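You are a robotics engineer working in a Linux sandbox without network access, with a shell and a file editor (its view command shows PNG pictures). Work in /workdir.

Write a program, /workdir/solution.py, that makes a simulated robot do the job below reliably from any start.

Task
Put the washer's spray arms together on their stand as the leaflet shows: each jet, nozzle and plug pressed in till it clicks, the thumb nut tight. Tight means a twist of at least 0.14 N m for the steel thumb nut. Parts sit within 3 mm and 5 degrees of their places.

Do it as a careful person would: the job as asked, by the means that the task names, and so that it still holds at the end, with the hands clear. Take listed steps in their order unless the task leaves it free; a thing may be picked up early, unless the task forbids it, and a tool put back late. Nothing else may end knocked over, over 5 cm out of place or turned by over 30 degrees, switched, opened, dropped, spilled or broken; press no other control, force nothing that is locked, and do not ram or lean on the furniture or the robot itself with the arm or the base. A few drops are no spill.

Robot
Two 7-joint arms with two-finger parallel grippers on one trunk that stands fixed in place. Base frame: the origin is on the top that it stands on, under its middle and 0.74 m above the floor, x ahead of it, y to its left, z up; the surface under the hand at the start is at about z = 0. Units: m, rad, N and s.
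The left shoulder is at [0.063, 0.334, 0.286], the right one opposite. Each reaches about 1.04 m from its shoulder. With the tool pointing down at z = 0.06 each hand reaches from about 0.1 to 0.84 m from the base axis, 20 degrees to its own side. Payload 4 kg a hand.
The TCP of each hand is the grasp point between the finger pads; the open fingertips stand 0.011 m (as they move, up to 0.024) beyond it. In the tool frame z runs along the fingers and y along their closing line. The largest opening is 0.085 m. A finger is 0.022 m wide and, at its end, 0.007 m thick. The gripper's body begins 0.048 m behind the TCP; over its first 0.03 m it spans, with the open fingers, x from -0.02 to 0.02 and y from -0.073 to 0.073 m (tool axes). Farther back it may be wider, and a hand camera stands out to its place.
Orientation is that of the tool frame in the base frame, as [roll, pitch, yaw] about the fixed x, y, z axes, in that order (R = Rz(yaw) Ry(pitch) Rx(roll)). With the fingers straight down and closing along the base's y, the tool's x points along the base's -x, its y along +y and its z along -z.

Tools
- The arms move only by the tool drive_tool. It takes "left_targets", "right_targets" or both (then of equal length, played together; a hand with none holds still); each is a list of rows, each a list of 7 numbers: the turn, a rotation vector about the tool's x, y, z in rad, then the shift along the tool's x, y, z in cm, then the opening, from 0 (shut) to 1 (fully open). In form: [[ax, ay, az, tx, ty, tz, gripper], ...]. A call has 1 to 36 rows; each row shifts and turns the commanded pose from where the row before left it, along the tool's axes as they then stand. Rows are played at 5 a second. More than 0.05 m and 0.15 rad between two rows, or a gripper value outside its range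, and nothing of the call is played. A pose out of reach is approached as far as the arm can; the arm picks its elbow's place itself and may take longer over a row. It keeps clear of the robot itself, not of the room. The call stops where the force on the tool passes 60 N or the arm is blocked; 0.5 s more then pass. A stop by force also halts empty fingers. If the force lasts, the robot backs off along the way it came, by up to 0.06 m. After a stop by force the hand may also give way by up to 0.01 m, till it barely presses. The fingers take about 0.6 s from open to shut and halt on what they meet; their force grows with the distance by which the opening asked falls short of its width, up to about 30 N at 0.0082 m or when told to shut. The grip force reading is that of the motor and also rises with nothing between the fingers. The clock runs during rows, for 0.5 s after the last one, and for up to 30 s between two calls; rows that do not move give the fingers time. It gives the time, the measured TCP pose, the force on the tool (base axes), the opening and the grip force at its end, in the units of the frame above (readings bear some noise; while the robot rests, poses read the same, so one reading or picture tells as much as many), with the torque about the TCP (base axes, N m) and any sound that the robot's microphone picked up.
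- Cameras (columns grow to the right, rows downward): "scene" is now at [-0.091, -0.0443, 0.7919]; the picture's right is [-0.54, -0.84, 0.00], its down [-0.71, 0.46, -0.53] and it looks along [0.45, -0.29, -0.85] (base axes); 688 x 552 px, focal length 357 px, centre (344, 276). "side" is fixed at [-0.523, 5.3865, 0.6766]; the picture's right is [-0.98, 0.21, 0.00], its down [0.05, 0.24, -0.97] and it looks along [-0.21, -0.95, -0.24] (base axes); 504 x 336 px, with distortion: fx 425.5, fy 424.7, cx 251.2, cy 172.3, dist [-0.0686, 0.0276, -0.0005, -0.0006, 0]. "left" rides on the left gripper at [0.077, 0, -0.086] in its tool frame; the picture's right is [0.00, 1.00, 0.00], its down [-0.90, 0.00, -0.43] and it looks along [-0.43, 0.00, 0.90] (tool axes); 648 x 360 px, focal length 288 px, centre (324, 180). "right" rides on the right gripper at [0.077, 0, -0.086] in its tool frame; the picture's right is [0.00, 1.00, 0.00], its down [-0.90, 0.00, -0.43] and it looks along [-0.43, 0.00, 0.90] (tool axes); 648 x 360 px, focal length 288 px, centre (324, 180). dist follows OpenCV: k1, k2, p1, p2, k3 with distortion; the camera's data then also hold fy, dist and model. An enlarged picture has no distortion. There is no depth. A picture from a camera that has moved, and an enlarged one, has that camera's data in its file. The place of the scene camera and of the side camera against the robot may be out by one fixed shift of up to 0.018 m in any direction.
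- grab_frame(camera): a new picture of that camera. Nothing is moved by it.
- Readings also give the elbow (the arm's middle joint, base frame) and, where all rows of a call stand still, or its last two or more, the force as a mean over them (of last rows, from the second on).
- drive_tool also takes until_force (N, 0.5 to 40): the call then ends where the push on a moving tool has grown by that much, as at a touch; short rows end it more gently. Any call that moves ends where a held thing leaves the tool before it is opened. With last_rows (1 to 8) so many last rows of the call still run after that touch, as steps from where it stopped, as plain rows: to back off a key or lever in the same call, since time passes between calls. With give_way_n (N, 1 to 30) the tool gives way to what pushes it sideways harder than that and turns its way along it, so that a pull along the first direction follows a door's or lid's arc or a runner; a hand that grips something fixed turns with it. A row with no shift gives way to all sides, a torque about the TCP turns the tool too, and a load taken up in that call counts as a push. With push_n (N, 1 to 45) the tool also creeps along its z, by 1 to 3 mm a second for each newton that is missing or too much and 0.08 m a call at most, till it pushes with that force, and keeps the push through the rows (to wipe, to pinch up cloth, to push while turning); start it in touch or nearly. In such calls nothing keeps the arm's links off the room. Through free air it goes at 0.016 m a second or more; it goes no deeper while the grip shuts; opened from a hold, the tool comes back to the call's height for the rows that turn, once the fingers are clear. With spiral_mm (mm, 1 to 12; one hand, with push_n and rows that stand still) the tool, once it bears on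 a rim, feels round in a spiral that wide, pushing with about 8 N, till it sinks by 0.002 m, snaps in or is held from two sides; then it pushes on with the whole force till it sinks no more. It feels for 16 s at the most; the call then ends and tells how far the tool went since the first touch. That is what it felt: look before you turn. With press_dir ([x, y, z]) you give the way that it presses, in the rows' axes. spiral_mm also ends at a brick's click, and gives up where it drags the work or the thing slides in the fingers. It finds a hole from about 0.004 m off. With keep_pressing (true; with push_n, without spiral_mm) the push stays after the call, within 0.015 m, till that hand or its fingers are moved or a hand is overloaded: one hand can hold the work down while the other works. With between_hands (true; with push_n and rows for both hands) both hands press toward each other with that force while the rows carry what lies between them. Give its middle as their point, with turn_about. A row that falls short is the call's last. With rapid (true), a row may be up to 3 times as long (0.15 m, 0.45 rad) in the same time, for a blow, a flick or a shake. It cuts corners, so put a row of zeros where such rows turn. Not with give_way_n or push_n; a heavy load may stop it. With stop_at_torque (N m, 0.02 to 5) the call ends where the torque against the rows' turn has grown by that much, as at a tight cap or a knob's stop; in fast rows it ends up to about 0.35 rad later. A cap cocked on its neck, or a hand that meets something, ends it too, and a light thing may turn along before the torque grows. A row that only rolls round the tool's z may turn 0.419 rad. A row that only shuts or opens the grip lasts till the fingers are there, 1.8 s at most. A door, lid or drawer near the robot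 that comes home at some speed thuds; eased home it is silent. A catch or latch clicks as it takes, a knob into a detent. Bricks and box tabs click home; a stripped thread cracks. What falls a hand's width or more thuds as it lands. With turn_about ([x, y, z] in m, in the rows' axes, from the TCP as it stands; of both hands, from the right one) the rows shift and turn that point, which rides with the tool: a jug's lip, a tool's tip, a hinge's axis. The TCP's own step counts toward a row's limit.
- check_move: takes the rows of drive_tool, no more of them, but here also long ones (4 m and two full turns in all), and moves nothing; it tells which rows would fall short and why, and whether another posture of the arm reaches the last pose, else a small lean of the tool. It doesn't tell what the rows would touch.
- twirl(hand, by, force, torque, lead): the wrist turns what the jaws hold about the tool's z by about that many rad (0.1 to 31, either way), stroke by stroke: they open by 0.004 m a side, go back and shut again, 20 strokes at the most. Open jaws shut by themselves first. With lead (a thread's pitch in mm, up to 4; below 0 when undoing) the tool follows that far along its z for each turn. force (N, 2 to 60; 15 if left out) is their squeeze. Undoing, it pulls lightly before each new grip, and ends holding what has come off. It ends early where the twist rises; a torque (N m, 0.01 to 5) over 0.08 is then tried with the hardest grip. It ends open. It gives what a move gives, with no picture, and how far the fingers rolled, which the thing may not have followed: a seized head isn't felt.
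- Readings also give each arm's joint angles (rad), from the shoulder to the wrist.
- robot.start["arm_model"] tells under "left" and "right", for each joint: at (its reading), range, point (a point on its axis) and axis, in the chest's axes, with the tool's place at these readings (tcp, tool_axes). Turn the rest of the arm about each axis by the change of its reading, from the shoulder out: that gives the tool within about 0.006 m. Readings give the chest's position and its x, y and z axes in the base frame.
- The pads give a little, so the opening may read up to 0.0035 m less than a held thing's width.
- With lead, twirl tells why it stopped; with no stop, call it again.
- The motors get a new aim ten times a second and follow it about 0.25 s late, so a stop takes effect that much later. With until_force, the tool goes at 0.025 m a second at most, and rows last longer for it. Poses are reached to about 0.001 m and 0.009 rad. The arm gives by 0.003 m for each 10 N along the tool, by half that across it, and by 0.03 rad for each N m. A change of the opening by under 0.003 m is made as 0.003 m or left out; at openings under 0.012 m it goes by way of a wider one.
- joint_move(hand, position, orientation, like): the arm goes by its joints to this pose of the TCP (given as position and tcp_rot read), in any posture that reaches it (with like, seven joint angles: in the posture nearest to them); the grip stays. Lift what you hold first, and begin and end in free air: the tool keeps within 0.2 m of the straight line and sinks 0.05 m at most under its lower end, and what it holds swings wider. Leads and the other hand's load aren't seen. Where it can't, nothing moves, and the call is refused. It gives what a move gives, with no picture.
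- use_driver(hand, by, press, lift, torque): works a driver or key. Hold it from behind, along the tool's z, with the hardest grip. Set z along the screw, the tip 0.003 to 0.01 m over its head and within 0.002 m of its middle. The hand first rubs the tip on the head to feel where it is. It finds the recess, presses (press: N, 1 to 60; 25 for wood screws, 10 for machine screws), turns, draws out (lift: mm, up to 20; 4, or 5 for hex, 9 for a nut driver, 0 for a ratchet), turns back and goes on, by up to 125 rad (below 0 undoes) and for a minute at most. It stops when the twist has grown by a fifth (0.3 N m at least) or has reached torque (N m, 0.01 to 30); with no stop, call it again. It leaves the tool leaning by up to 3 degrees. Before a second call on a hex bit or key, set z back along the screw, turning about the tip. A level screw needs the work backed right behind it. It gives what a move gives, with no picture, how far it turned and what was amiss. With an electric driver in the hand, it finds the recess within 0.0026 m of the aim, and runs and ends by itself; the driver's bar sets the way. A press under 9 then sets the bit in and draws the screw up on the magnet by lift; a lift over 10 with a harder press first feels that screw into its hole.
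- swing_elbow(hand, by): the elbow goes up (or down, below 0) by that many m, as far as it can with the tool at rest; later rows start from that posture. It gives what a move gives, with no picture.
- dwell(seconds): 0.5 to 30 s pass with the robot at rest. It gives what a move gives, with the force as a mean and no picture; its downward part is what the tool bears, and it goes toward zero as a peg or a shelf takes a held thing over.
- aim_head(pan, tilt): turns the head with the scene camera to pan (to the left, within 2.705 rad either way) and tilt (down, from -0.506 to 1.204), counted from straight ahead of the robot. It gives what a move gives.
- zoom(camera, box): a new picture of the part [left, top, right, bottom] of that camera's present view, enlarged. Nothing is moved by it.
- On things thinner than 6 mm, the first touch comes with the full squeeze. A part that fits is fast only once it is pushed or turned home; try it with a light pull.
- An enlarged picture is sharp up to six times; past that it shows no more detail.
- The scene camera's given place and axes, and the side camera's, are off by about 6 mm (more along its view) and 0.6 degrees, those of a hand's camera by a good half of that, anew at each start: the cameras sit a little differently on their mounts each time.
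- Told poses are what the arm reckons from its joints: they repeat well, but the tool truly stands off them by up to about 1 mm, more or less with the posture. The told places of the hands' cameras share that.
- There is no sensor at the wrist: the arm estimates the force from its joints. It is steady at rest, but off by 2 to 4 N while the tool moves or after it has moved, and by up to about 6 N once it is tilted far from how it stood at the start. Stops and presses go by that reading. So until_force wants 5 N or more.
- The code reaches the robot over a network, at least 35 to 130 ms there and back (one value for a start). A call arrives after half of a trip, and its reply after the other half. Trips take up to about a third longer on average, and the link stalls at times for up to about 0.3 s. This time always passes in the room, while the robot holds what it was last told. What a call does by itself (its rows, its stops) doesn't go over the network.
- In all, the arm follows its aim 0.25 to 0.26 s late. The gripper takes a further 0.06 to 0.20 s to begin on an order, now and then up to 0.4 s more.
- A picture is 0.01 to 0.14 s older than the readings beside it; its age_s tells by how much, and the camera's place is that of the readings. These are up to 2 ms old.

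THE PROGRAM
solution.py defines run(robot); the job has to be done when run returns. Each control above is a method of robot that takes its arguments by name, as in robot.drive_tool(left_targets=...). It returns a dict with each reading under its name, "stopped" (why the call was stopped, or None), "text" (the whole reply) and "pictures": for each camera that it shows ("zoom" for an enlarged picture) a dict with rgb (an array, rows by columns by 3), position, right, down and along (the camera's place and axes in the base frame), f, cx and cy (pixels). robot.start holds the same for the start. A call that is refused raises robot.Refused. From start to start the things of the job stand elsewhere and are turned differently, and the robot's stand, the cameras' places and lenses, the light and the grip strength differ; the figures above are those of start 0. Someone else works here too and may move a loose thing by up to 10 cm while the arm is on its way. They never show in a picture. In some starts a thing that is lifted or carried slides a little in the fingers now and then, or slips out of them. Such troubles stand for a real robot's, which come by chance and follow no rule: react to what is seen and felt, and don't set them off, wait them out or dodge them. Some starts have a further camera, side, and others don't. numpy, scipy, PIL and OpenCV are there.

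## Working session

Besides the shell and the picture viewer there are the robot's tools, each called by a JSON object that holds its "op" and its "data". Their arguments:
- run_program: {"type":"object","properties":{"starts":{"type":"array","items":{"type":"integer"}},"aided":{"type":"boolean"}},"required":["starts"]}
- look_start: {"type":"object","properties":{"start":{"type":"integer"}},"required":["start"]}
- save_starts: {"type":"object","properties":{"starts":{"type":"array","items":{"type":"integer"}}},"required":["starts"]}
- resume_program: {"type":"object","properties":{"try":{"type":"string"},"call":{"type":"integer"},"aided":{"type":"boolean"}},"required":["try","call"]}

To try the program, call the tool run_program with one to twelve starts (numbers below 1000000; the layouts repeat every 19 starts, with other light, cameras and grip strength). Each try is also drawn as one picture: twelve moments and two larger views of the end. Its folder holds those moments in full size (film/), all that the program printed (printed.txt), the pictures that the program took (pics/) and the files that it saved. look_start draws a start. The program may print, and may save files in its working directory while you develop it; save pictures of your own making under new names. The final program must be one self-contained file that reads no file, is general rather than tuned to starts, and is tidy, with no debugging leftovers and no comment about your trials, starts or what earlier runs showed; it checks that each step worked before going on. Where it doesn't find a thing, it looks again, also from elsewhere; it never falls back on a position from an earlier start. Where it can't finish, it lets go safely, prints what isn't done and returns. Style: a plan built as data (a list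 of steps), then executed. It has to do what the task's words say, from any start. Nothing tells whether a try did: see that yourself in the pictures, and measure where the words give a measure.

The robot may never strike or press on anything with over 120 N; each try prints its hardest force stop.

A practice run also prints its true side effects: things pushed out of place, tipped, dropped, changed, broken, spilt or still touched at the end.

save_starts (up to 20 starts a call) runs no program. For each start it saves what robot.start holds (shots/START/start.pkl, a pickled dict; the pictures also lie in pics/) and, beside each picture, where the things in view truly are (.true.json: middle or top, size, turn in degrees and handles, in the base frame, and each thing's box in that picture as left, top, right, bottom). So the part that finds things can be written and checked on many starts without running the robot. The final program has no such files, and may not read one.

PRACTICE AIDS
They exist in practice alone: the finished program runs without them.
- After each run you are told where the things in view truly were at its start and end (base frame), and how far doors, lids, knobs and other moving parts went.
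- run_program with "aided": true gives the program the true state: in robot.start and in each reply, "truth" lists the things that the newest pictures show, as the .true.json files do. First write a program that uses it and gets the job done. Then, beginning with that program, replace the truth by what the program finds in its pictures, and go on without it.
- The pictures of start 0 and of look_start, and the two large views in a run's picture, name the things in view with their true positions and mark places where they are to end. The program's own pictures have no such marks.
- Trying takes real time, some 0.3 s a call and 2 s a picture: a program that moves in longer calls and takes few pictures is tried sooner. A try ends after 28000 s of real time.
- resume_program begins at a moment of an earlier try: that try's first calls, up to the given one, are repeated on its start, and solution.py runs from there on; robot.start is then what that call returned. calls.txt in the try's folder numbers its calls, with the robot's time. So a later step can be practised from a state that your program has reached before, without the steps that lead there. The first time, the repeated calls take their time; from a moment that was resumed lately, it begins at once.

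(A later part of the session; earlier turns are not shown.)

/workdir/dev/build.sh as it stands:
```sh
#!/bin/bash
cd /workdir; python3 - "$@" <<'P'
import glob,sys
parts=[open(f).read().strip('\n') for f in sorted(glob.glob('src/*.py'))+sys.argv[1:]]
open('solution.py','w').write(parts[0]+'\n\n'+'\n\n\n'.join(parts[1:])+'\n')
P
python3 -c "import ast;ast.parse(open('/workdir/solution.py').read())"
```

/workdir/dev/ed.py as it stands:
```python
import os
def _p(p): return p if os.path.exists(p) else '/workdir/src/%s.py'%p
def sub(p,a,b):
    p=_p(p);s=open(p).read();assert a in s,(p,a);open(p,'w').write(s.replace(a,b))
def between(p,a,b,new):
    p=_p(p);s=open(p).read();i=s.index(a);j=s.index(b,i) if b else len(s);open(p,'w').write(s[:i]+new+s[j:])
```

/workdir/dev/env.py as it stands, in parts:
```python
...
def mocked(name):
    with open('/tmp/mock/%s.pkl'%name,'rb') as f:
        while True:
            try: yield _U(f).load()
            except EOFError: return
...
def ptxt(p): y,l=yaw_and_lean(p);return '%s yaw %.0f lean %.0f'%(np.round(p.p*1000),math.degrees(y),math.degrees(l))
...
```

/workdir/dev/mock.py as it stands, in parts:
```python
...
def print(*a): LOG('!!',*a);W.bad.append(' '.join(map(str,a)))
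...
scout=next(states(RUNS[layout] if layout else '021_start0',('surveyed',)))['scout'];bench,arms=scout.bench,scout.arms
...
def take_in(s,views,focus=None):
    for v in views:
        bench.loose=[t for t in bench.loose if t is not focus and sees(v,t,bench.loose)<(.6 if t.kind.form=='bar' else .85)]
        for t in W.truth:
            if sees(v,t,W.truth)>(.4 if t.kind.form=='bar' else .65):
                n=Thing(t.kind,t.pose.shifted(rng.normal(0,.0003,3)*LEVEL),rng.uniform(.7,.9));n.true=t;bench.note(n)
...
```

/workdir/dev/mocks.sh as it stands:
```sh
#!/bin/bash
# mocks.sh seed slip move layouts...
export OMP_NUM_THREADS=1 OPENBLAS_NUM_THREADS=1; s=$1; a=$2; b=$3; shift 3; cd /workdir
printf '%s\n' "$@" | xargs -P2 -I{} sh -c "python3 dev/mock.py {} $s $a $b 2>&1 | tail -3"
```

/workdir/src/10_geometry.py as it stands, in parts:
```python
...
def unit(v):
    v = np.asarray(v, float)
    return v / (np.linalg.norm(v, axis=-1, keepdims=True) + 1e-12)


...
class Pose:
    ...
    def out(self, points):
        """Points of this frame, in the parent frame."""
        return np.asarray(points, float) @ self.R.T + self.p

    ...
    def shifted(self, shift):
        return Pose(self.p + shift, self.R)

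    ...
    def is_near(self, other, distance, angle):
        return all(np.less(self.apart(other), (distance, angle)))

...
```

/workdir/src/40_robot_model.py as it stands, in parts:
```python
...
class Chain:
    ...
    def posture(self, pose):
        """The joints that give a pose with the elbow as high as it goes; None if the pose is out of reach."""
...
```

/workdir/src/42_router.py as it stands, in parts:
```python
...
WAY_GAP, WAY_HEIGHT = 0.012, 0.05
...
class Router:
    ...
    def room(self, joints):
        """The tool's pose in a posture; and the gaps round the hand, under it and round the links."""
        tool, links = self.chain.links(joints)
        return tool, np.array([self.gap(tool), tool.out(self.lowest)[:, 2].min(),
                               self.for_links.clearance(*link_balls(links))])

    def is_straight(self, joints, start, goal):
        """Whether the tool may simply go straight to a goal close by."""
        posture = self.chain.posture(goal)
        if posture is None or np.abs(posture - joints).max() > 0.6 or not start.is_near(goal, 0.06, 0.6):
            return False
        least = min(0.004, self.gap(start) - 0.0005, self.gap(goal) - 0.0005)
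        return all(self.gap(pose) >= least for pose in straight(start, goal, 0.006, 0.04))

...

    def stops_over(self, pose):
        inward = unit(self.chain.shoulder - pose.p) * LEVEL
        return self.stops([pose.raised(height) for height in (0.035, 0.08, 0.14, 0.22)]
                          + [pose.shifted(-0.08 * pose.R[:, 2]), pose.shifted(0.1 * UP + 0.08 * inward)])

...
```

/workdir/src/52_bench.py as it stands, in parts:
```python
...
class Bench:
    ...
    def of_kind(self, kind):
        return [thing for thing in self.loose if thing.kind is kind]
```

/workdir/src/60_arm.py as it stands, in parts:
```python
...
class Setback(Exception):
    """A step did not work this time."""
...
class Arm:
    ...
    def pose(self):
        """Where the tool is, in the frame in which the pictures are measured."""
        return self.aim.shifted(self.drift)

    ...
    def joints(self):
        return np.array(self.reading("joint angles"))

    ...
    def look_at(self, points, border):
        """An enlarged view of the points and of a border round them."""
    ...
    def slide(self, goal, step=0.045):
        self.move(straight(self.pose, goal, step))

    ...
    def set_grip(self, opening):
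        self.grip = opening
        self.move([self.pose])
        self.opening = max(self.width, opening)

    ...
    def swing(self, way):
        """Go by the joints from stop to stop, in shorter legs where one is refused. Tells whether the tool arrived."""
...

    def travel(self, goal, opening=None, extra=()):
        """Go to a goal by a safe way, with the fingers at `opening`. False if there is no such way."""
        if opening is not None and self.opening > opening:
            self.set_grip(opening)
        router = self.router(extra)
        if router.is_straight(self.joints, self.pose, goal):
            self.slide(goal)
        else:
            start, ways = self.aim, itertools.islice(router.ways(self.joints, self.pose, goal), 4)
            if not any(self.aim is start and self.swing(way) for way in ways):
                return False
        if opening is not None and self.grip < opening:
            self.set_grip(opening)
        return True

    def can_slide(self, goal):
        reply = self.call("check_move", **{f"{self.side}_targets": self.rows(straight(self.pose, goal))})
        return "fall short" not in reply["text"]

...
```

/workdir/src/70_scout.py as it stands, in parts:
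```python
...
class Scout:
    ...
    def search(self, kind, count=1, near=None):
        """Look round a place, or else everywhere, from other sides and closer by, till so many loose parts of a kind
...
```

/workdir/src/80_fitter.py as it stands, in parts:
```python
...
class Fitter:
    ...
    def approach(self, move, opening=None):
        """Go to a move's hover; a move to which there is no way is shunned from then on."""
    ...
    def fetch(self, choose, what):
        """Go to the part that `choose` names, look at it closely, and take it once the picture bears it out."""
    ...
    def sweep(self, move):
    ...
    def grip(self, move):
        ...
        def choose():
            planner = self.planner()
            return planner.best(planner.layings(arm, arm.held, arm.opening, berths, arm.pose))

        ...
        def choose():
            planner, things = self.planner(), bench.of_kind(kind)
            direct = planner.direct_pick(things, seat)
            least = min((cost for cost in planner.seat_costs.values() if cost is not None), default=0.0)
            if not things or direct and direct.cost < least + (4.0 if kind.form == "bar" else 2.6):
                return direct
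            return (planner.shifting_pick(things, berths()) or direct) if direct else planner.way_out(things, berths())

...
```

```bash
cd /workdir; kill -- -$(cat /tmp/bash_jobs.1000/2611a848b30a/pid); python - <<'E'
exec(open('dev/ed.py').read())
between('80_fitter','    def fetch(','    def sweep(','''    def fetch(self, choose, what):
        """Go to the part that `choose` names, look at it closely, and take it once the picture bears it out;
        one that is partly hidden from close by counts as borne out once a second look round has shown it there."""
        bench, fresh, refound, looker = self.bench, [], [], None
        for _ in range(10):
            move = choose()
            if move is None:
                break
            arm, thing, before = move.arm, move.thing, list(bench.loose)
            is_confirmed = thing in fresh and arm is looker and arm.pose.is_near(move.hover, 0.02, 0.45)
            if not self.approach(move, move.opening):
                continue
            if not is_confirmed:
                self.scout.take_in([arm.look_at(thing.points, 0.03)], None if thing in refound else thing)
            elif move.grasp:
                return self.grip(move)
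            else:
                self.sweep(move)
            fresh, looker = [one for one in bench.loose if one not in before] + refound, arm
            count = sum(one.kind is thing.kind for one in before)
            if len(bench.of_kind(thing.kind)) < count:
                self.scout.search(thing.kind, count, thing.middle)
                refound = [one for one in bench.loose if np.linalg.norm(one.middle - thing.middle) < 0.005]
                self.shunned += [move] * len(refound)
        raise Setback(f"there is no way to take {what}")

''')
E
time timeout 560 dev/mocks.sh 1 .02 .03 14 5
```

```text
5 1 OK calls 475 clock 880 cpu 191 slips 1 moves 1 {}
14 1 OK calls 450 clock 859 cpu 241 slips 0 moves 3 {'there is no way to lay down the black end plug': 1}
real	4m4.472s
user	7m12.263s
sys	0m0.498s
```

```bash
cd /workdir; grep -B10 -A10 "no way" /tmp/mock/14_1.log | cut -c1-140; dev/build.sh dev/hooks.py dev/stop.py; cat dev/stop.py
```

```text
#229  travel left False [ 200. -127.  257.] yaw -90 lean 15 -> [ 101. -211.   63.] yaw -105 lean 38 None 1.8s
#237  gripped black end plug left cost 2.93 [  94. -237.   27.] yaw 75 lean -39
#237  travel left False [  99. -219.   50.] yaw 75 lean -39 -> [ 191. -267.   57.] yaw 30 lean -39 black end plug 0.4s
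#237  travel left False [  99. -219.   50.] yaw 75 lean -39 -> [ 111. -227.   57.] yaw 30 lean -39 black end plug 0.4s
#237  travel left False [  99. -219.   50.] yaw 75 lean -39 -> [ 151. -227.   57.] yaw 30 lean -39 black end plug 0.4s
#237  travel left False [  99. -219.   50.] yaw 75 lean -39 -> [ 191. -227.   57.] yaw 30 lean -39 black end plug 0.4s
#237  travel left False [  99. -219.   50.] yaw 75 lean -39 -> [ 188. -504.   57.] yaw 60 lean -39 black end plug 0.4s
#237  travel left False [  99. -219.   50.] yaw 75 lean -39 -> [ 228. -304.   57.] yaw 60 lean -39 black end plug 0.4s
#237  travel left False [  99. -219.   50.] yaw 75 lean -39 -> [ 112. -230.   57.] yaw -0 lean -39 black end plug 0.4s
#237  travel left False [  99. -219.   50.] yaw 75 lean -39 -> [ 152. -230.   57.] yaw -0 lean -39 black end plug 0.4s
#237 !! fit the black end plug: there is no way to lay down the black end plug
#239  travel left False [  99. -219.   65.] yaw 75 lean -39 -> [ 151. -187.   57.] yaw 30 lean -39 black end plug 0.3s
#239  travel left False [  99. -219.   65.] yaw 75 lean -39 -> [ 191. -187.   57.] yaw 30 lean -39 black end plug 0.2s
#239  travel left False [  99. -219.   65.] yaw 75 lean -39 -> [ 192. -230.   57.] yaw -0 lean -39 black end plug 0.2s
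#239  travel left False [  99. -219.   65.] yaw 75 lean -39 -> [ 231. -187.   57.] yaw 30 lean -39 black end plug 0.2s
#244  laid [-0.15   0.08   0.009]
#252  gripped black end plug left cost 0.48 [ 234. -257.   25.] yaw -120 lean 52
#265 STEP fit the spacer sleeve (0, 0, 58) cpu 202
#273  gripped spacer sleeve right cost 0.27 [ 368. -872.   36.] yaw -120 lean 15
#281 STEP fit the rinse arm (0, 0, 80) cpu 204
#288  gripped rinse arm right cost 0.24 [ 489. -631.   28.] yaw -4 lean -11
STOP_AT = None
```

```bash
cd /workdir; grep -c "travel.*False" /tmp/mock/*.log | tr '\n' ' '; python - <<'E'
exec(open('dev/ed.py').read())
sub('42_router','''    def stops_over(self, pose):''','''    def step_back(self, joints, pose):
        """A pose close by that is less cramped than a tight spot; None if the spot is not tight or there is none."""
        def comfort(posture):
            return np.minimum(self.room(posture)[1], (0.02, WAY_HEIGHT, 0.02)) @ (1.0, 0.2, 1.0)

        steps = [pose.shifted(0.03 * unit(way)) for way in itertools.product((-1, 0, 1), (-1, 0, 1), (0.2, 1))]
        stops = sorted(self.stops(steps), key=lambda stop: -comfort(stop[1]))
        least = comfort(joints) + 0.001
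        return next((step for step, posture in stops
                     if comfort(posture) > least and self.is_straight(joints, pose, step)), None)

    def stops_over(self, pose):''')
between('60_arm','    def travel(','    def can_slide','''    def route(self, router, goal):
        """Go to a goal straight or by the joints. Tells whether there was a way."""
        if router.is_straight(self.joints, self.pose, goal):
            self.slide(goal)
            return True
        start, ways = self.aim, itertools.islice(router.ways(self.joints, self.pose, goal), 4)
        return any(self.aim is start and self.swing(way) for way in ways)

    def travel(self, goal, opening=None, extra=()):
        """Go to a goal by a safe way, with the fingers at `opening`. False if there is no such way."""
        if opening is not None and self.opening > opening:
            self.set_grip(opening)
        router, steps_left = self.router(extra), 4
        while not self.route(router, goal):
            step = router.step_back(self.joints, self.pose) if steps_left else None
            if step is None:
                return False
            self.slide(step)
            steps_left -= 1
        if opening is not None and self.grip < opening:
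            self.set_grip(opening)
        return True

''')
E
cat > /tmp/t.py <<'E'
exec(open('dev/env.py').read())
for n in glob.glob('/tmp/mock/*.pkl'):
  n=n.split('/')[-1][:-4];last=None
  for d in mocked(n):
    if d['tag']!='travel' or d['n']==last: continue
    last=d['n'];a=d['arm'];R=a.router();p=a.pose;J=a.joints;out=[]
    for k in range(5):
        ok=next(R.ways(J,p,d['goal']),None) is not None;out.append((ok,np.round(R.room(J)[1]*1000).tolist()))
        if ok: break
        p=R.step_back(J,p)
        if p is None: break
        J=a.chain.posture(p)
    print(n,d['n'],ptxt(a.pose),'->',ptxt(d['goal']),np.round(R.room(a.chain.posture(d['goal']))[1]*1000),out)
E
python /tmp/t.py
```

```text
/tmp/mock/0_0.log:0 /tmp/mock/10_0.log:0 /tmp/mock/11_0.log:0 /tmp/mock/12_0.log:0 /tmp/mock/13_0.log:0 /tmp/mock/14_0.log:0 /tmp/mock/14_1.log:14 /tmp/mock/15_0.log:1 /tmp/mock/16_0.log:0 /tmp/mock/17_0.log:0 /tmp/mock/18_0.log:0 /tmp/mock/1_0.log:0 /tmp/mock/2_0.log:0 /tmp/mock/3_0.log:0 /tmp/mock/4_0.log:0 /tmp/mock/5_0.log:0 /tmp/mock/5_1.log:0 /tmp/mock/6_0.log:0 /tmp/mock/7_0.log:0 /tmp/mock/8_0.log:0 /tmp/mock/9_0.log:0 15_0 436 [ 273. -200.  257.] yaw 180 lean 15 -> [ 154. -399.   63.] yaw -150 lean 30 [10. 38. 30.] [(False, [30.0, 232.0, 30.0])]
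14_1 114 [108. -84.  57.] yaw -31 lean -15 -> [ 222. -315.   58.] yaw 150 lean 0 [ 7. 31. 30.] [(False, [30.0, 30.0, 21.0]), (False, [30.0, 60.0, 22.0])]
14_1 229 [ 200. -127.  257.] yaw -90 lean 15 -> [ 101. -211.   63.] yaw -105 lean 38 [28. 37. 18.] [(False, [30.0, 231.0, 30.0])]
14_1 237 [  99. -219.   50.] yaw 75 lean -39 -> [ 191. -267.   57.] yaw 30 lean -39 [30. 30. 30.] [(False, [22.0, 23.0, 18.0]), (False, [30.0, 45.0, 30.0]), (True, [30.0, 50.0, 30.0])]
14_1 239 [  99. -219.   65.] yaw 75 lean -39 -> [ 151. -187.   57.] yaw 30 lean -39 [30. 30. 30.] [(False, [29.0, 38.0, 17.0]), (True, [27.0, 60.0, 23.0])]
```

```bash
cd /workdir && ls && cat dev/build.sh && cat dev/stop.py && dev/build.sh dev/hooks.py dev/stop.py && wc -l solution.py && python3 -c "import ast;ast.parse(open('solution.py').read())" && ls runs | tail -5; ps aux | grep -c mock
```

```text
backup
dev
dump.py
pics
runs
shots
solution.py
src
start0
#!/bin/bash
cd /workdir; python3 - "$@" <<'P'
import glob,sys
parts=[open(f).read().strip('\n') for f in sorted(glob.glob('src/*.py'))+sys.argv[1:]]
open('solution.py','w').write(parts[0]+'\n\n'+'\n\n\n'.join(parts[1:])+'\n')
P
python3 -c "import ast;ast.parse(open('/workdir/solution.py').read())"
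STOP_AT = None
2784 solution.py
040_start13
040_start14
040_start17
040_start4
040_start5
1
```

```bash
cd /workdir && cat dev/hooks.py && cat src/90_plan.py
```

```text
# development hooks: log and state dumps
import pickle, time, io, builtins, traceback, os
np.set_printoptions(precision=1, suppress=True, linewidth=200)
STOP_AT = RESUME = ONLY = None
class _G: n = 0; log = None; robot = None; arms = []; truth = None; fitter = None; clock = 0; t0 = 0; cpu = 0; pic = -1
def LOG(*a):
    builtins.print('#%d %.0fs' % (_G.n, _G.clock), *a, file=_G.log); _G.log.flush()
def print(*a):
    builtins.print('#%d' % _G.n, *a); LOG('!!', *a)
class _Proxy:
    def __init__(s, r): s.r = r; s.start = r.start; s.Refused = r.Refused
    def __getattr__(s, name):
        def f(**k):
            try: r = getattr(s.r, name)(**k)
            except s.Refused as e: LOG('REFUSED', name, e); raise
            _G.n += 1; _G.clock = r.get('clock', _G.clock)
            if r.get('truth') is not None and r.get('pictures'): _G.truth = r['truth']
            if name == 'zoom': _G.pic += 1
            ex = [l for l in r['text'].split('\n') if not any(l.startswith(p) for p in ('clock', 'left_', 'right_', 'chest', 'head', 'right joints', 'left joints'))]
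            if name == 'check_move':
                if 'fall short' in r['text']: LOG('check', r['text'][:200])
            elif name != 'zoom' and (ex or name not in ('drive_tool', 'joint_move')): LOG('>>', name, {a: b for a, b in k.items() if 'targets' not in a}, ex)
            return r
        return f
class _P(pickle.Pickler):
    def persistent_id(s, o):
        if isinstance(o, Kind): return ('kind', o.name)
        if isinstance(o, type) and globals().get(o.__name__) is o and o.__name__ != 'Rotation': return ('cls', o.__name__)
        if isinstance(o, _Proxy) or isinstance(o, np.ndarray) and o.ndim == 3 and o.size > 100000: return ('none', 0)
def dump(tag, **state):
    with open('states.pkl', 'ab') as f: _P(f).dump(dict(tag=tag, n=_G.n, pic=_G.pic, truth=_G.truth, **state))
def bare(view):
    v = copy.copy(view); v.fields = {}; v.rgb = v.smooth = v.log = None; return v
def true_of(kind, p):
    T = [t for t in _G.truth or [] if t['name'].split()[-1] == kind.name.split()[-1] and (kind.form != 'bar' or kind.name in t['name'])]
    if not T: return ''
    t = min(T, key=lambda t: np.linalg.norm(t['centre'] - p)); return 'true %s tilt %s yaw %s' % ((np.array(t['centre']) - p) * 1000, t['tilt'], t['yaw'])
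def centre(kind, pose): return pose.out((0, 0, (kind.height + .006 * (kind is WASH_ARM) - kind.stem) / 2))
def wrap_(owner, name, after=None, before=None):
    old = owner[name] if isinstance(owner, dict) else getattr(owner, name)
    def new(*a, **k):
        if before: before(*a, **k)
        t = time.process_time(); r = old(*a, **k)
        if after: after(r, time.process_time() - t, *a, **k)
        return r
    if isinstance(owner, dict): owner[name] = new
    else: setattr(owner, name, new)
def pose_txt(p): y, l = yaw_and_lean(p); return '%s yaw %.0f lean %.0f' % (p.p * 1000, math.degrees(y), math.degrees(l))
def fit_txt(r): return 'sup %.2f seen %.2f size %.1f' % (r.support, r.seen, r.state[-1] * .7)
def _hold(r, t, arm, view, *x):
    d = arm.held.pose.inverse() * r.pose; k = arm.held.kind
    LOG('  hold pic', _G.pic, fit_txt(r), 'moved', (r.pose.p - arm.held.pose.p) * 1000, np.degrees(turn_of(r.pose.R @ arm.held.pose.R.T)), true_of(k, centre(k, arm.pose * r.pose)))
    dump('hold', view=bare(view), arm=arm, result=r)
def _seat(r, t, bench, view, seat):
    LOG('  seat pic', _G.pic, fit_txt(r), 'shift', (r.pose.p - seat.pose.p) * 1000, 'yaw %.2f' % math.degrees(wrap(r.pose.yaw - seat.pose.yaw)))
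    dump('seat', view=bare(view), bench=bench, seat=seat, result=r)
def _seated(r, t, bench, view, seat, most):
    LOG('  seated pic', _G.pic, fit_txt(r[0]), 'height %.1f' % (1000 * r[2]), 'tilt %.1f' % math.degrees(math.acos(min(1, r[0].pose.R[2, 2]))), true_of(seat.kind, centre(seat.kind, seat.pose)))
    dump('seated', view=bare(view), bench=bench, seat=seat, most=most, result=r)
wrap_(globals(), 'measure_hold', _hold); wrap_(globals(), 'measure_seat', _seat); wrap_(globals(), 'measure_seated', _seated)
wrap_(globals(), 'camera_mount', lambda r, t, p: LOG('mount', (r[0].p - CAMERA_MOUNT.p) * 1000, 'sup %.2f' % r[1]))
wrap_(Arm, 'look', lambda r, t, *a: setattr(r, 'pic', _G.pic))
def _take_in(s, kinds, focus=None): dump('survey', view=bare(s.view), bench=s.bench, focus=focus, kinds=kinds)
def _took(r, t, s, kinds, focus=None):
    extra = ''
    if focus:
        c = [x for x in s.bench.of_kind(focus.kind) if np.linalg.norm(x.middle - focus.middle) < .03]
        extra = ['m%.2f %s %s' % (x.merit, (x.middle - focus.middle) * 1000, true_of(x.kind, centre(x.kind, x.pose))) for x in c]
    LOG('  survey pic', _G.pic, '%.1fs' % t, 'loose', len(s.bench.loose), 'boards', len(s.bench.boards), extra)
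wrap_(Survey, 'take_in', _took, _take_in)
wrap_(Arm, 'travel', lambda r, t, a, goal, *x, **k: (t > 1.5 or not r or _G.far) and LOG(' travel', a.side, r, pose_txt(goal), '%.1fs' % t), lambda a, goal, *x, **k: setattr(_G, 'far', not a.pose.is_near(goal, .02, .2)))
wrap_(Arm, 'feel', lambda r, t, a, goal, *x: LOG(' feel short %.1f' % (1000 * r), 'F', a.force, 'w %.1f' % (1000 * a.width)))
_bd = Arm.bear_down
def _bear(a, point, course, steering):
    trace, p0 = [], a.measured().out(point)
    try:
        for sunk, load in _bd(a, point, course, steering):
            d = (a.measured().out(point) - p0) * 1000
            trace.append('%.1f:%.0f' % (1000 * sunk, load) + ('(%.1f,%.1f)' % tuple(d[:2]) if np.hypot(*d[:2]) > 1 else '')); yield sunk, load
    finally: LOG(' bear', a.side, ' '.join(trace[1:]))
Arm.bear_down = _bear
def _sl(a, goal, step=0):
    import sys
    f = sys._getframe(2)
    if f.f_code.co_name == 'press' and 'felt' in f.f_locals: LOG(' felt %.1f' % (1000 * f.f_locals['felt']))
wrap_(Arm, 'slide', None, _sl)
wrap_(Fitter, 'grip', lambda r, t, f, m: LOG(' gripped', m.thing.kind.name, "%.2f" % yaw_and_lean(m.pose)[1], 'cost %.2f' % m.cost, 'w %.1f' % (1000 * m.arm.width)))
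wrap_(Fitter, 'lay_down', lambda r, t, f, a, b: LOG(' laid down', f.bench.stand.into(f.bench.loose[-1].middle) * 1000))
wrap_(Planner, 'berths', lambda r, t, *a: LOG(' berths', len(r), '%.1fs' % t))
for _n in ('insert', 'thread'): wrap_(Fitter, _n, lambda r, t, *a: LOG(' lowered height', r and round(1000 * r, 1)))
wrap_(Fitter, 'sound', lambda r, t, f, a, s: LOG(' sound', r and a.pose.R[:, 1] @ (r.p - a.pose.p) * 1000, r and (r.p - a.pose.p) * 1000))
wrap_(Fitter, 'is_stuck', lambda r, t, f, a, s: LOG(' stuck', r))
wrap_(Fitter, 'twirl', lambda r, t, f, a, *x: LOG(' twirl', a.measured().p * 1000, a.joints, a.reading('elbow'), r['stopped']))
wrap_(Fitter, 'sweep', lambda r, t, f, m: LOG(' swept', m.thing.kind.name, m.way, pose_txt(m.pose)))
def _search(s, kind, count=1, near=None):
    LOG(' search', kind.name, count, near)
    if time.time() - _G.t0 > LIMIT: raise SystemExit
    if near is None:
        _G.full += 1
        if _G.full > FULL_SEARCHES: raise SystemExit
_G.full = 0; FULL_SEARCHES = 1
wrap_(Scout, 'search', None, _search)
def _step(job, step):
    f = _G.fitter = job.fitter; LOG('STEP', step.what, step.arguments[0][1:4] if step.action is Job.fit else '', 'real %.0f cpu %.0f' % (time.time() - _G.t0, time.process_time()))
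    if STOP_AT == -1 and step.action is Job.make_room: dump('step', fitter=f, seat=None); raise SystemExit
    if step.action is Job.fit:
        dump('step', fitter=f, seat=job.seats[step.arguments[0]])
        if STOP_AT is not None and len(f.bench.fitted) >= STOP_AT: raise SystemExit
    if time.time() - _G.t0 > LIMIT: raise SystemExit
LIMIT = 12000
wrap_(globals(), 'carry_out', None, _step)
def _leaflet(r, t, view):
    if r is not None and not hasattr(_G, 'leaf'):
        _G.leaf = 1; px = view.pixels((r.stand * r.leaflet).out(LEAFLET.creases[:, 0]))
        p = _G.robot.zoom(camera='scene', box=[float(x) for x in (*np.maximum(px.min(0) - 5, 0), *(px.max(0) + 5))])
        cv2.imwrite('leaflet.png', np.ascontiguousarray(p['pictures']['zoom']['rgb'][..., ::-1]))
wrap_(globals(), 'find_bench', _leaflet)
def _surveyed(r, t, s, wanted):
    b = s.bench; LOG('stand', b.stand.p * 1000, 'yaw %.2f' % math.degrees(b.stand.yaw), 'leaflet', b.leaflet.p * 1000)
    LOG('found', [(k.name.split()[-1], ['%.2f' % x.merit for x in b.of_kind(k)]) for k in KINDS]); dump('surveyed', scout=s)
    print('counts', [len(b.of_kind(k)) for k in KINDS], len(b.boards))
wrap_(Scout, 'survey', _surveyed)
class _U(pickle.Unpickler):
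    def persistent_load(s, k): return None if k[0] == 'none' else globals()[k[1]] if k[0] == 'cls' else next(x for x in KINDS if x.name == k[1])
def _resume(robot):
    import glob
    with open(glob.glob('/workdir/runs/%s*' % RESUME[0])[0] + '/states.pkl', 'rb') as f:
        while True:
            d = _U(f).load()
            if d['tag'] in ('step', 'surveyed') and d['n'] == RESUME[1]: break
    _G.pic = len(robot.start['pictures']) - 1 if 'zoom' in robot.start['pictures'] else -1
    _G.n = d['n']; old = d.get('fitter'); scout = old.scout if old else d['scout']
    for a in scout.arms: a.robot = robot
    job = Job.__new__(Job); job.robot, job.arms = robot, scout.arms
    job.scout = Scout(scout.bench, scout.arms); f = job.fitter = Fitter(scout.bench, scout.arms, job.scout)
    job.seats = {p: Thing(p.kind, f.bench.stand * flat_pose(p.x / 1000, p.y / 1000, p.yaw, p.z / 1000)) for p in LEAFLET_ORDER}
    job.scout.calibrate()
    for i, step in enumerate(s for s in PLAN if s.action is Job.fit):
        if (ONLY is None or i in ONLY) and not any(np.linalg.norm(job.seats[step.arguments[0]].pose.p - t.pose.p) < .001 for t in f.bench.fitted):
            if not carry_out(job, step): break
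    carry_out(job, LAST_STEP)
_run = run
def run(robot):
    _G.log = open('log.txt', 'w'); _G.t0 = time.time()
    _G.robot = _Proxy(robot)
    try: _resume(_G.robot) if RESUME else _run(_G.robot)
    except SystemExit: pass
    except Exception: LOG(traceback.format_exc()); raise
    finally: LOG('END real %.0f cpu %.0f' % (time.time() - _G.t0, time.process_time()))
# ---------------------------------------------------------------- the job

# A part, and its seat in the stand's frame: x, y and z in mm, and its turn.
Place = namedtuple("Place", "kind x y z yaw", defaults=(0.0,))

LEAFLET_ORDER = [
    Place(RING, 0, 0, 24),
    Place(WASH_ARM, 0, 0, 34, math.pi / 2),
    *[Place(kind, 0, side * y, 52) for kind, y in ((BLUE_JET, 55), (BLUE_JET, 90), (ORANGE_JET, 122), (PLUG, 154))
      for side in (1, -1)],
    Place(SLEEVE, 0, 0, 58),
    Place(RINSE_ARM, 0, 0, 80),
    *[Place(NOZZLE, side * x, 0, 96) for x in (58, 106) for side in (1, -1)],
    Place(BUSH, 0, 0, 96),
    Place(NUT, 0, 0, 104),
]


class Job:
    """The things that a step of the plan can do. Each raises a Setback if it has not worked."""

    def __init__(self, robot):
        self.robot, readings = robot, dict(robot.start)
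        self.arms = [Arm(robot, side, readings) for side in ("left", "right")]
        for arm, other in zip(self.arms, self.arms[::-1]):
            arm.other = other
        self.head_pans = itertools.cycle((None, 0.0, -0.6, 0.6))
        self.scout = self.fitter = self.seat = None
        self.seats = {}

    def find_stand(self):
        pan, picture = next(self.head_pans), self.robot.start["pictures"]["scene"]
        if pan is not None:
            self.arms[0].call("aim_head", pan=pan, tilt=0.95)
            picture = self.arms[0].call("grab_frame", camera="scene")["pictures"]["scene"]
        screen = Solids([solid for arm in self.arms for solid in arm.body() + [arm.foot]])
        bench = find_bench(View(picture, told_pose(picture), screen))
        if bench is None:
            raise Setback("the head's camera does not show the stand")
        for arm in self.arms:
            arm.take_bench(bench)
        self.scout = Scout(bench, self.arms)
        if not self.scout.place_stand():
            raise Setback("the hands' cameras do not show the stand")
        self.fitter = Fitter(bench, self.arms, self.scout)
        for place in LEAFLET_ORDER:
            pose = flat_pose(place.x / 1000, place.y / 1000, place.yaw, place.z / 1000)
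            self.seats[place] = Thing(place.kind, bench.stand * pose)

    def find_parts(self):
        self.scout.survey([place.kind for place in LEAFLET_ORDER])
        self.scout.calibrate()

    def make_room(self, kind):
        seats = list(self.seats.values())
        last = max(number for number, seat in enumerate(seats) if seat.kind is kind)
        self.seat = seats[last]
        self.fitter.free(self.seat, solids_of(seats[:last]))

    def fit(self, place):
        self.seat = self.seats[place]
        self.fitter.fit_part(self.seat)

    def withdraw(self):
        if self.fitter is None:
            return
        self.fitter.let_go(self.seat)
        for arm in sorted(self.arms, key=lambda arm: arm.pose.p[2]):
            if not (arm.park() or arm.travel(arm.pose.at_height(0.3))):
                raise Setback(f"the {arm.side} arm finds no way out of the work")


Step = namedtuple("Step", "what action arguments attempts is_needed", defaults=((), 4, True))

PLAN = [
    Step("find the stand", Job.find_stand, attempts=8),
    Step("find the parts", Job.find_parts),
    *[Step(f"keep the {kind.name} within reach", Job.make_room, (kind,), is_needed=False) for kind in KINDS[3:]],
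    *[Step(f"fit the {place.kind.name}", Job.fit, (place,), attempts=12) for place in LEAFLET_ORDER],
]
LAST_STEP = Step("take the hands away", Job.withdraw)


def carry_out(job, step):
    """Try a step till it works. Tells whether it did."""
    for _ in range(step.attempts):
        try:
            step.action(job, *step.arguments)
            return True
        except Setback as setback:
            print(f"{step.what}: {setback}")
    return False


def run(robot):
    job, undone = Job(robot), list(PLAN)
    while undone and (carry_out(job, undone[0]) or not undone[0].is_needed):
        undone.pop(0)
    if not carry_out(job, LAST_STEP):
        undone.append(LAST_STEP)
    print("Not done: " + "; ".join(step.what for step in undone) if undone else "The spray arms are put together.")
```

{"op": "run_program", "data": {"starts": [3,4,5,6,7,8,9,10,11,12,14,17]}}

```text
start 3: the program ran to its end; ended at 1799 s after 1105 calls; force stops 0; side effects: none; picture: runs/041_start3/film.png
truly, at the start (base frame, m): bearing ring middle [0.37, -0.055, 0.005], turned -73.0 degrees; wide wash arm middle [0.361, 0.01, 0.012], turned -1.0 degrees; spacer sleeve middle [0.286, -0.719, 0.011], turned 59.0 degrees; narrow rinse arm middle [0.204, -0.457, 0.008], turned 84.0 degrees; brass bush middle [0.421, -0.487, 0.004], turned -92.0 degrees; steel thumb nut middle [0.437, -0.732, 0.008], turned 26.0 degrees; red rinse nozzle middle [0.374, -0.512, 0.007], turned 90.0 degrees; red rinse nozzle middle [0.514, -0.517, 0.007], turned 0.0 degrees; red rinse nozzle middle [0.525, -0.629, 0.007], turned -129.0 degrees; red rinse nozzle middle [0.377, -0.607, 0.007], turned 8.0 degrees; blue wash jet middle [0.461, -0.099, 0.013], turned 91.0 degrees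; blue wash jet middle [0.482, 0.121, 0.009], turned 108.0 degrees; blue wash jet middle [0.11, 0.167, 0.009], turned 44.0 degrees; blue wash jet middle [0.27, -0.184, 0.015], turned 90.0 degrees; orange wash jet middle [0.214, -0.195, 0.009], turned -112.0 degrees; orange wash jet middle [0.103, -0.18, 0.009], turned 154.0 degrees
truly, at the end (base frame, m): bearing ring middle [0.374, -0.25, 0.029], turned -43.0 degrees; wide wash arm middle [0.374, -0.25, 0.046], turned 90.0 degrees; spacer sleeve middle [0.374, -0.25, 0.069], turned 59.0 degrees; narrow rinse arm middle [0.374, -0.25, 0.088], turned 89.0 degrees; brass bush middle [0.374, -0.251, 0.1], turned -92.0 degrees; steel thumb nut middle [0.374, -0.25, 0.112], turned 28.0 degrees; red rinse nozzle middle [0.432, -0.251, 0.099], turned 87.0 degrees; red rinse nozzle middle [0.48, -0.251, 0.099], turned -50.0 degrees; red rinse nozzle middle [0.316, -0.249, 0.099], turned -66.0 degrees; red rinse nozzle middle [0.268, -0.249, 0.099], turned 93.0 degrees; blue wash jet middle [0.374, -0.16, 0.055], turned -132.0 degrees; blue wash jet middle [0.374, -0.195, 0.055], turned 106.0 degrees; blue wash jet middle [0.373, -0.305, 0.055], turned -147.0 degrees; blue wash jet middle [0.373, -0.34, 0.055], turned 99.0 degrees; orange wash jet middle [0.373, -0.372, 0.055], turned 41.0 degrees; orange wash jet middle [0.374, -0.128, 0.055], turned -179.0 degrees
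#28 counts [1, 1, 1, 1, 1, 1, 2, 2, 4, 4] 2
#215 fit the blue jet: the blue jet does not go in
#898 fit the red nozzle: the red nozzle does not go in
#1089 fit the thumb nut: the right arm was stopped: stopped in row 1 (right hand): the held thing left the tool; the commanded pose is now the measured one
#1090 the thumb nut has slipped from the fingers
#1105 The spray arms are put together.

start 4: the program ran to its end; ended at 2340 s after 1307 calls; force stops 0; side effects: none; picture: runs/041_start4/film.png
truly, at the start (base frame, m): bearing ring middle [0.566, 0.299, 0.005], turned -34.0 degrees; wide wash arm middle [0.17, 0.15, 0.012], turned 173.0 degrees; spacer sleeve middle [0.323, -0.238, 0.011], turned -90.0 degrees; narrow rinse arm middle [0.286, -0.294, 0.008], turned -94.0 degrees; brass bush middle [0.409, -0.36, 0.004], turned 130.0 degrees; steel thumb nut middle [0.292, -0.441, 0.008], turned -17.0 degrees; red rinse nozzle middle [0.109, -0.216, 0.007], turned 45.0 degrees; red rinse nozzle middle [0.241, -0.229, 0.007], turned -128.0 degrees; blue wash jet middle [0.138, -0.019, 0.009], turned -3.0 degrees; blue wash jet middle [0.225, -0.062, 0.015], turned 2.0 degrees; blue wash jet middle [0.424, 0.246, 0.009], turned -11.0 degrees; blue wash jet middle [0.124, 0.221, 0.009], turned -39.0 degrees; orange wash jet middle [0.318, -0.02, 0.015], turned -21.0 degrees; orange wash jet middle [0.355, 0.331, 0.009], turned 11.0 degrees; black end plug middle [0.229, 0.435, 0.009], turned -33.0 degrees; black end plug middle [0.356, 0.409, 0.009], turned -57.0 degrees
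truly, at the end (base frame, m): bearing ring middle [0.275, -0.05, 0.029], turned -79.0 degrees; wide wash arm middle [0.274, -0.05, 0.046], turned -90.0 degrees; spacer sleeve middle [0.274, -0.051, 0.069], turned -109.0 degrees; narrow rinse arm middle [0.331, 0.003, 0.052], turned 98.0 degrees; brass bush middle [0.409, -0.36, 0.004], turned 130.0 degrees; steel thumb nut middle [0.292, -0.441, 0.008], turned -17.0 degrees; red rinse nozzle middle [0.149, 0.042, 0.007], turned 134.0 degrees; red rinse nozzle middle [0.418, 0.048, 0.011], turned -180.0 degrees; red rinse nozzle middle [0.275, -0.013, 0.063], turned 72.0 degrees; blue wash jet middle [0.273, 0.04, 0.055], turned 29.0 degrees; blue wash jet middle [0.274, 0.005, 0.055], turned 80.0 degrees; blue wash jet middle [0.274, -0.105, 0.055], turned -14.0 degrees; blue wash jet middle [0.275, -0.14, 0.055], turned 137.0 degrees; orange wash jet middle [0.273, 0.071, 0.055], turned 50.0 degrees; orange wash jet middle [0.275, -0.172, 0.055], turned 57.0 degrees; black end plug middle [0.275, -0.204, 0.054], turned 90.0 degrees
#35 counts [1, 1, 1, 1, 1, 1, 2, 2, 4, 4] 2
#977 fit the red nozzle: the red nozzle does not show in its place
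#980 fit the red nozzle: the red nozzle does not show in its place
#986 fit the red nozzle: the red nozzle does not show in its place
#1009 fit the red nozzle: the fingers met something by the red nozzle
#1032 fit the red nozzle: the fingers met something by the red nozzle
#1114 fit the red nozzle: the red nozzle could not be lined up
#1134 fit the red nozzle: the left arm was stopped: stopped (left hand): the held thing left the tool; the commanded pose is now the measured one
#1135 the red nozzle has slipped from the fingers
#1174 fit the red nozzle: the red nozzle could not be lined up
#1193 fit the red nozzle: the left arm was stopped: stopped in row 2 (left hand): the held thing left the tool; the commanded pose is now the measured one
#1194 the red nozzle has slipped from the fingers
#1253 fit the red nozzle: the red nozzle could not be lined up
#1296 fit the red nozzle: the red nozzle could not be lined up
#1299 fit the red nozzle: the right arm was stopped: stopped (right hand): the held thing left the tool; the commanded pose is now the measured one
#1300 the red nozzle has slipped from the fingers
#1304 Not done: fit the red nozzle; fit the brass bush; fit the thumb nut

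start 5: the program ran to its end; ended at 1411 s after 776 calls; force stops 0; side effects: none; picture: runs/041_start5/film.png
truly, at the start (base frame, m): bearing ring middle [0.177, 0.149, 0.005], turned -132.0 degrees; wide wash arm middle [0.392, 0.104, 0.012], turned -2.0 degrees; spacer sleeve middle [0.388, -0.657, 0.011], turned -137.0 degrees; narrow rinse arm middle [0.432, -0.307, 0.008], turned -79.0 degrees; brass bush middle [0.503, -0.529, 0.004], turned -82.0 degrees; steel thumb nut middle [0.133, -0.138, 0.008], turned -38.0 degrees; red rinse nozzle middle [0.475, -0.44, 0.007], turned -85.0 degrees; red rinse nozzle middle [0.22, -0.204, 0.007], turned -136.0 degrees; red rinse nozzle middle [0.234, -0.303, 0.007], turned -169.0 degrees; blue wash jet middle [0.16, -0.05, 0.009], turned 16.0 degrees; blue wash jet middle [0.495, 0.052, 0.009], turned 98.0 degrees; blue wash jet middle [0.095, 0.125, 0.009], turned 39.0 degrees; blue wash jet middle [0.554, 0.254, 0.009], turned -18.0 degrees; orange wash jet middle [0.383, 0.317, 0.009], turned 167.0 degrees; orange wash jet middle [0.21, -0.014, 0.009], turned -66.0 degrees; black end plug middle [0.407, -0.11, 0.015], turned 0.0 degrees
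truly, at the end (base frame, m): wide wash arm middle [0.374, -0.149, 0.046], turned -90.0 degrees; narrow rinse arm middle [0.374, -0.15, 0.088], turned 55.0 degrees; brass bush middle [0.503, -0.529, 0.004], turned -82.0 degrees; steel thumb nut middle [0.133, -0.138, 0.008], turned -38.0 degrees; red rinse nozzle middle [0.475, -0.44, 0.007], turned -85.0 degrees; red rinse nozzle middle [0.22, -0.204, 0.007], turned -136.0 degrees; red rinse nozzle middle [0.234, -0.303, 0.007], turned -169.0 degrees; blue wash jet middle [0.375, -0.06, 0.055], turned -35.0 degrees; blue wash jet middle [0.374, -0.095, 0.055], turned 88.0 degrees; blue wash jet middle [0.373, -0.239, 0.055], turned 170.0 degrees; blue wash jet middle [0.373, -0.204, 0.055], turned -17.0 degrees; orange wash jet middle [0.375, -0.028, 0.055], turned 56.0 degrees; orange wash jet middle [0.373, -0.272, 0.055], turned -95.0 degrees; black end plug middle [0.375, 0.004, 0.054], turned 76.0 degrees; black end plug middle [0.373, -0.303, 0.054], turned 79.0 degrees; leaflet middle [0.678, -0.15, 0.133], turned -90.0 degrees
#28 counts [1, 1, 1, 1, 1, 1, 2, 2, 4, 4] 2
#326 fit the blue jet: the left arm was stopped: stopped (left hand): the held thing left the tool; the commanded pose is now the measured one
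#327 the blue jet has slipped from the fingers
#756 fit the rinse arm: the right arm was stopped: stopped (right hand): the held thing left the tool; the commanded pose is now the measured one
#757 the rinse arm has slipped from the fingers
#760 fit the rinse arm: the rinse arm does not show in its place
#763 fit the rinse arm: the rinse arm does not show in its place
#776 fit the rinse arm: the rinse arm does not show in its place

start 6: the program ran to its end; ended at 1695 s after 1141 calls; force stops 0; side effects: none; picture: runs/041_start6/film.png
truly, at the start (base frame, m): bearing ring middle [0.524, -0.351, 0.005], turned -170.0 degrees; wide wash arm middle [0.384, -0.2, 0.012], turned 0.0 degrees; spacer sleeve middle [0.28, -0.63, 0.011], turned -14.0 degrees; narrow rinse arm middle [0.094, -0.512, 0.008], turned 145.0 degrees; brass bush middle [0.38, -0.891, 0.004], turned 20.0 degrees; steel thumb nut middle [0.503, -0.543, 0.008], turned 21.0 degrees; red rinse nozzle middle [0.344, -0.408, 0.013], turned 12.0 degrees; red rinse nozzle middle [0.341, -0.632, 0.007], turned 89.0 degrees; red rinse nozzle middle [0.424, -0.551, 0.013], turned 67.0 degrees; red rinse nozzle middle [0.435, -0.625, 0.007], turned -21.0 degrees; blue wash jet middle [0.181, -0.179, 0.009], turned -156.0 degrees; blue wash jet middle [0.419, -0.416, 0.015], turned 90.0 degrees; blue wash jet middle [0.33, 0.023, 0.009], turned -152.0 degrees; blue wash jet middle [0.579, -0.015, 0.009], turned 25.0 degrees; orange wash jet middle [0.427, -0.279, 0.009], turned 36.0 degrees; orange wash jet middle [0.628, -0.093, 0.009], turned -51.0 degrees
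truly, at the end (base frame, m): bearing ring middle [0.374, -0.45, 0.029], turned -173.0 degrees; wide wash arm middle [0.374, -0.449, 0.046], turned -90.0 degrees; spacer sleeve middle [0.375, -0.45, 0.069], turned -14.0 degrees; narrow rinse arm middle [0.374, -0.449, 0.088], turned -90.0 degrees; steel thumb nut middle [0.503, -0.543, 0.008], turned 21.0 degrees; red rinse nozzle middle [0.431, -0.45, 0.099], turned 140.0 degrees; red rinse nozzle middle [0.315, -0.449, 0.1], turned -169.0 degrees; red rinse nozzle middle [0.363, -0.593, 0.007], turned -98.0 degrees; red rinse nozzle middle [0.479, -0.45, 0.099], turned 22.0 degrees; blue wash jet middle [0.375, -0.359, 0.055], turned 59.0 degrees; blue wash jet middle [0.374, -0.539, 0.055], turned -34.0 degrees; blue wash jet middle [0.374, -0.504, 0.055], turned -137.0 degrees; blue wash jet middle [0.375, -0.394, 0.055], turned 60.0 degrees; orange wash jet middle [0.374, -0.571, 0.055], turned -34.0 degrees; orange wash jet middle [0.375, -0.327, 0.055], turned 14.0 degrees; black end plug middle [0.375, -0.295, 0.054], turned 91.0 degrees
#29 counts [1, 1, 1, 1, 1, 1, 2, 2, 4, 4] 2
#184 fit the blue jet: the blue jet does not show in its place
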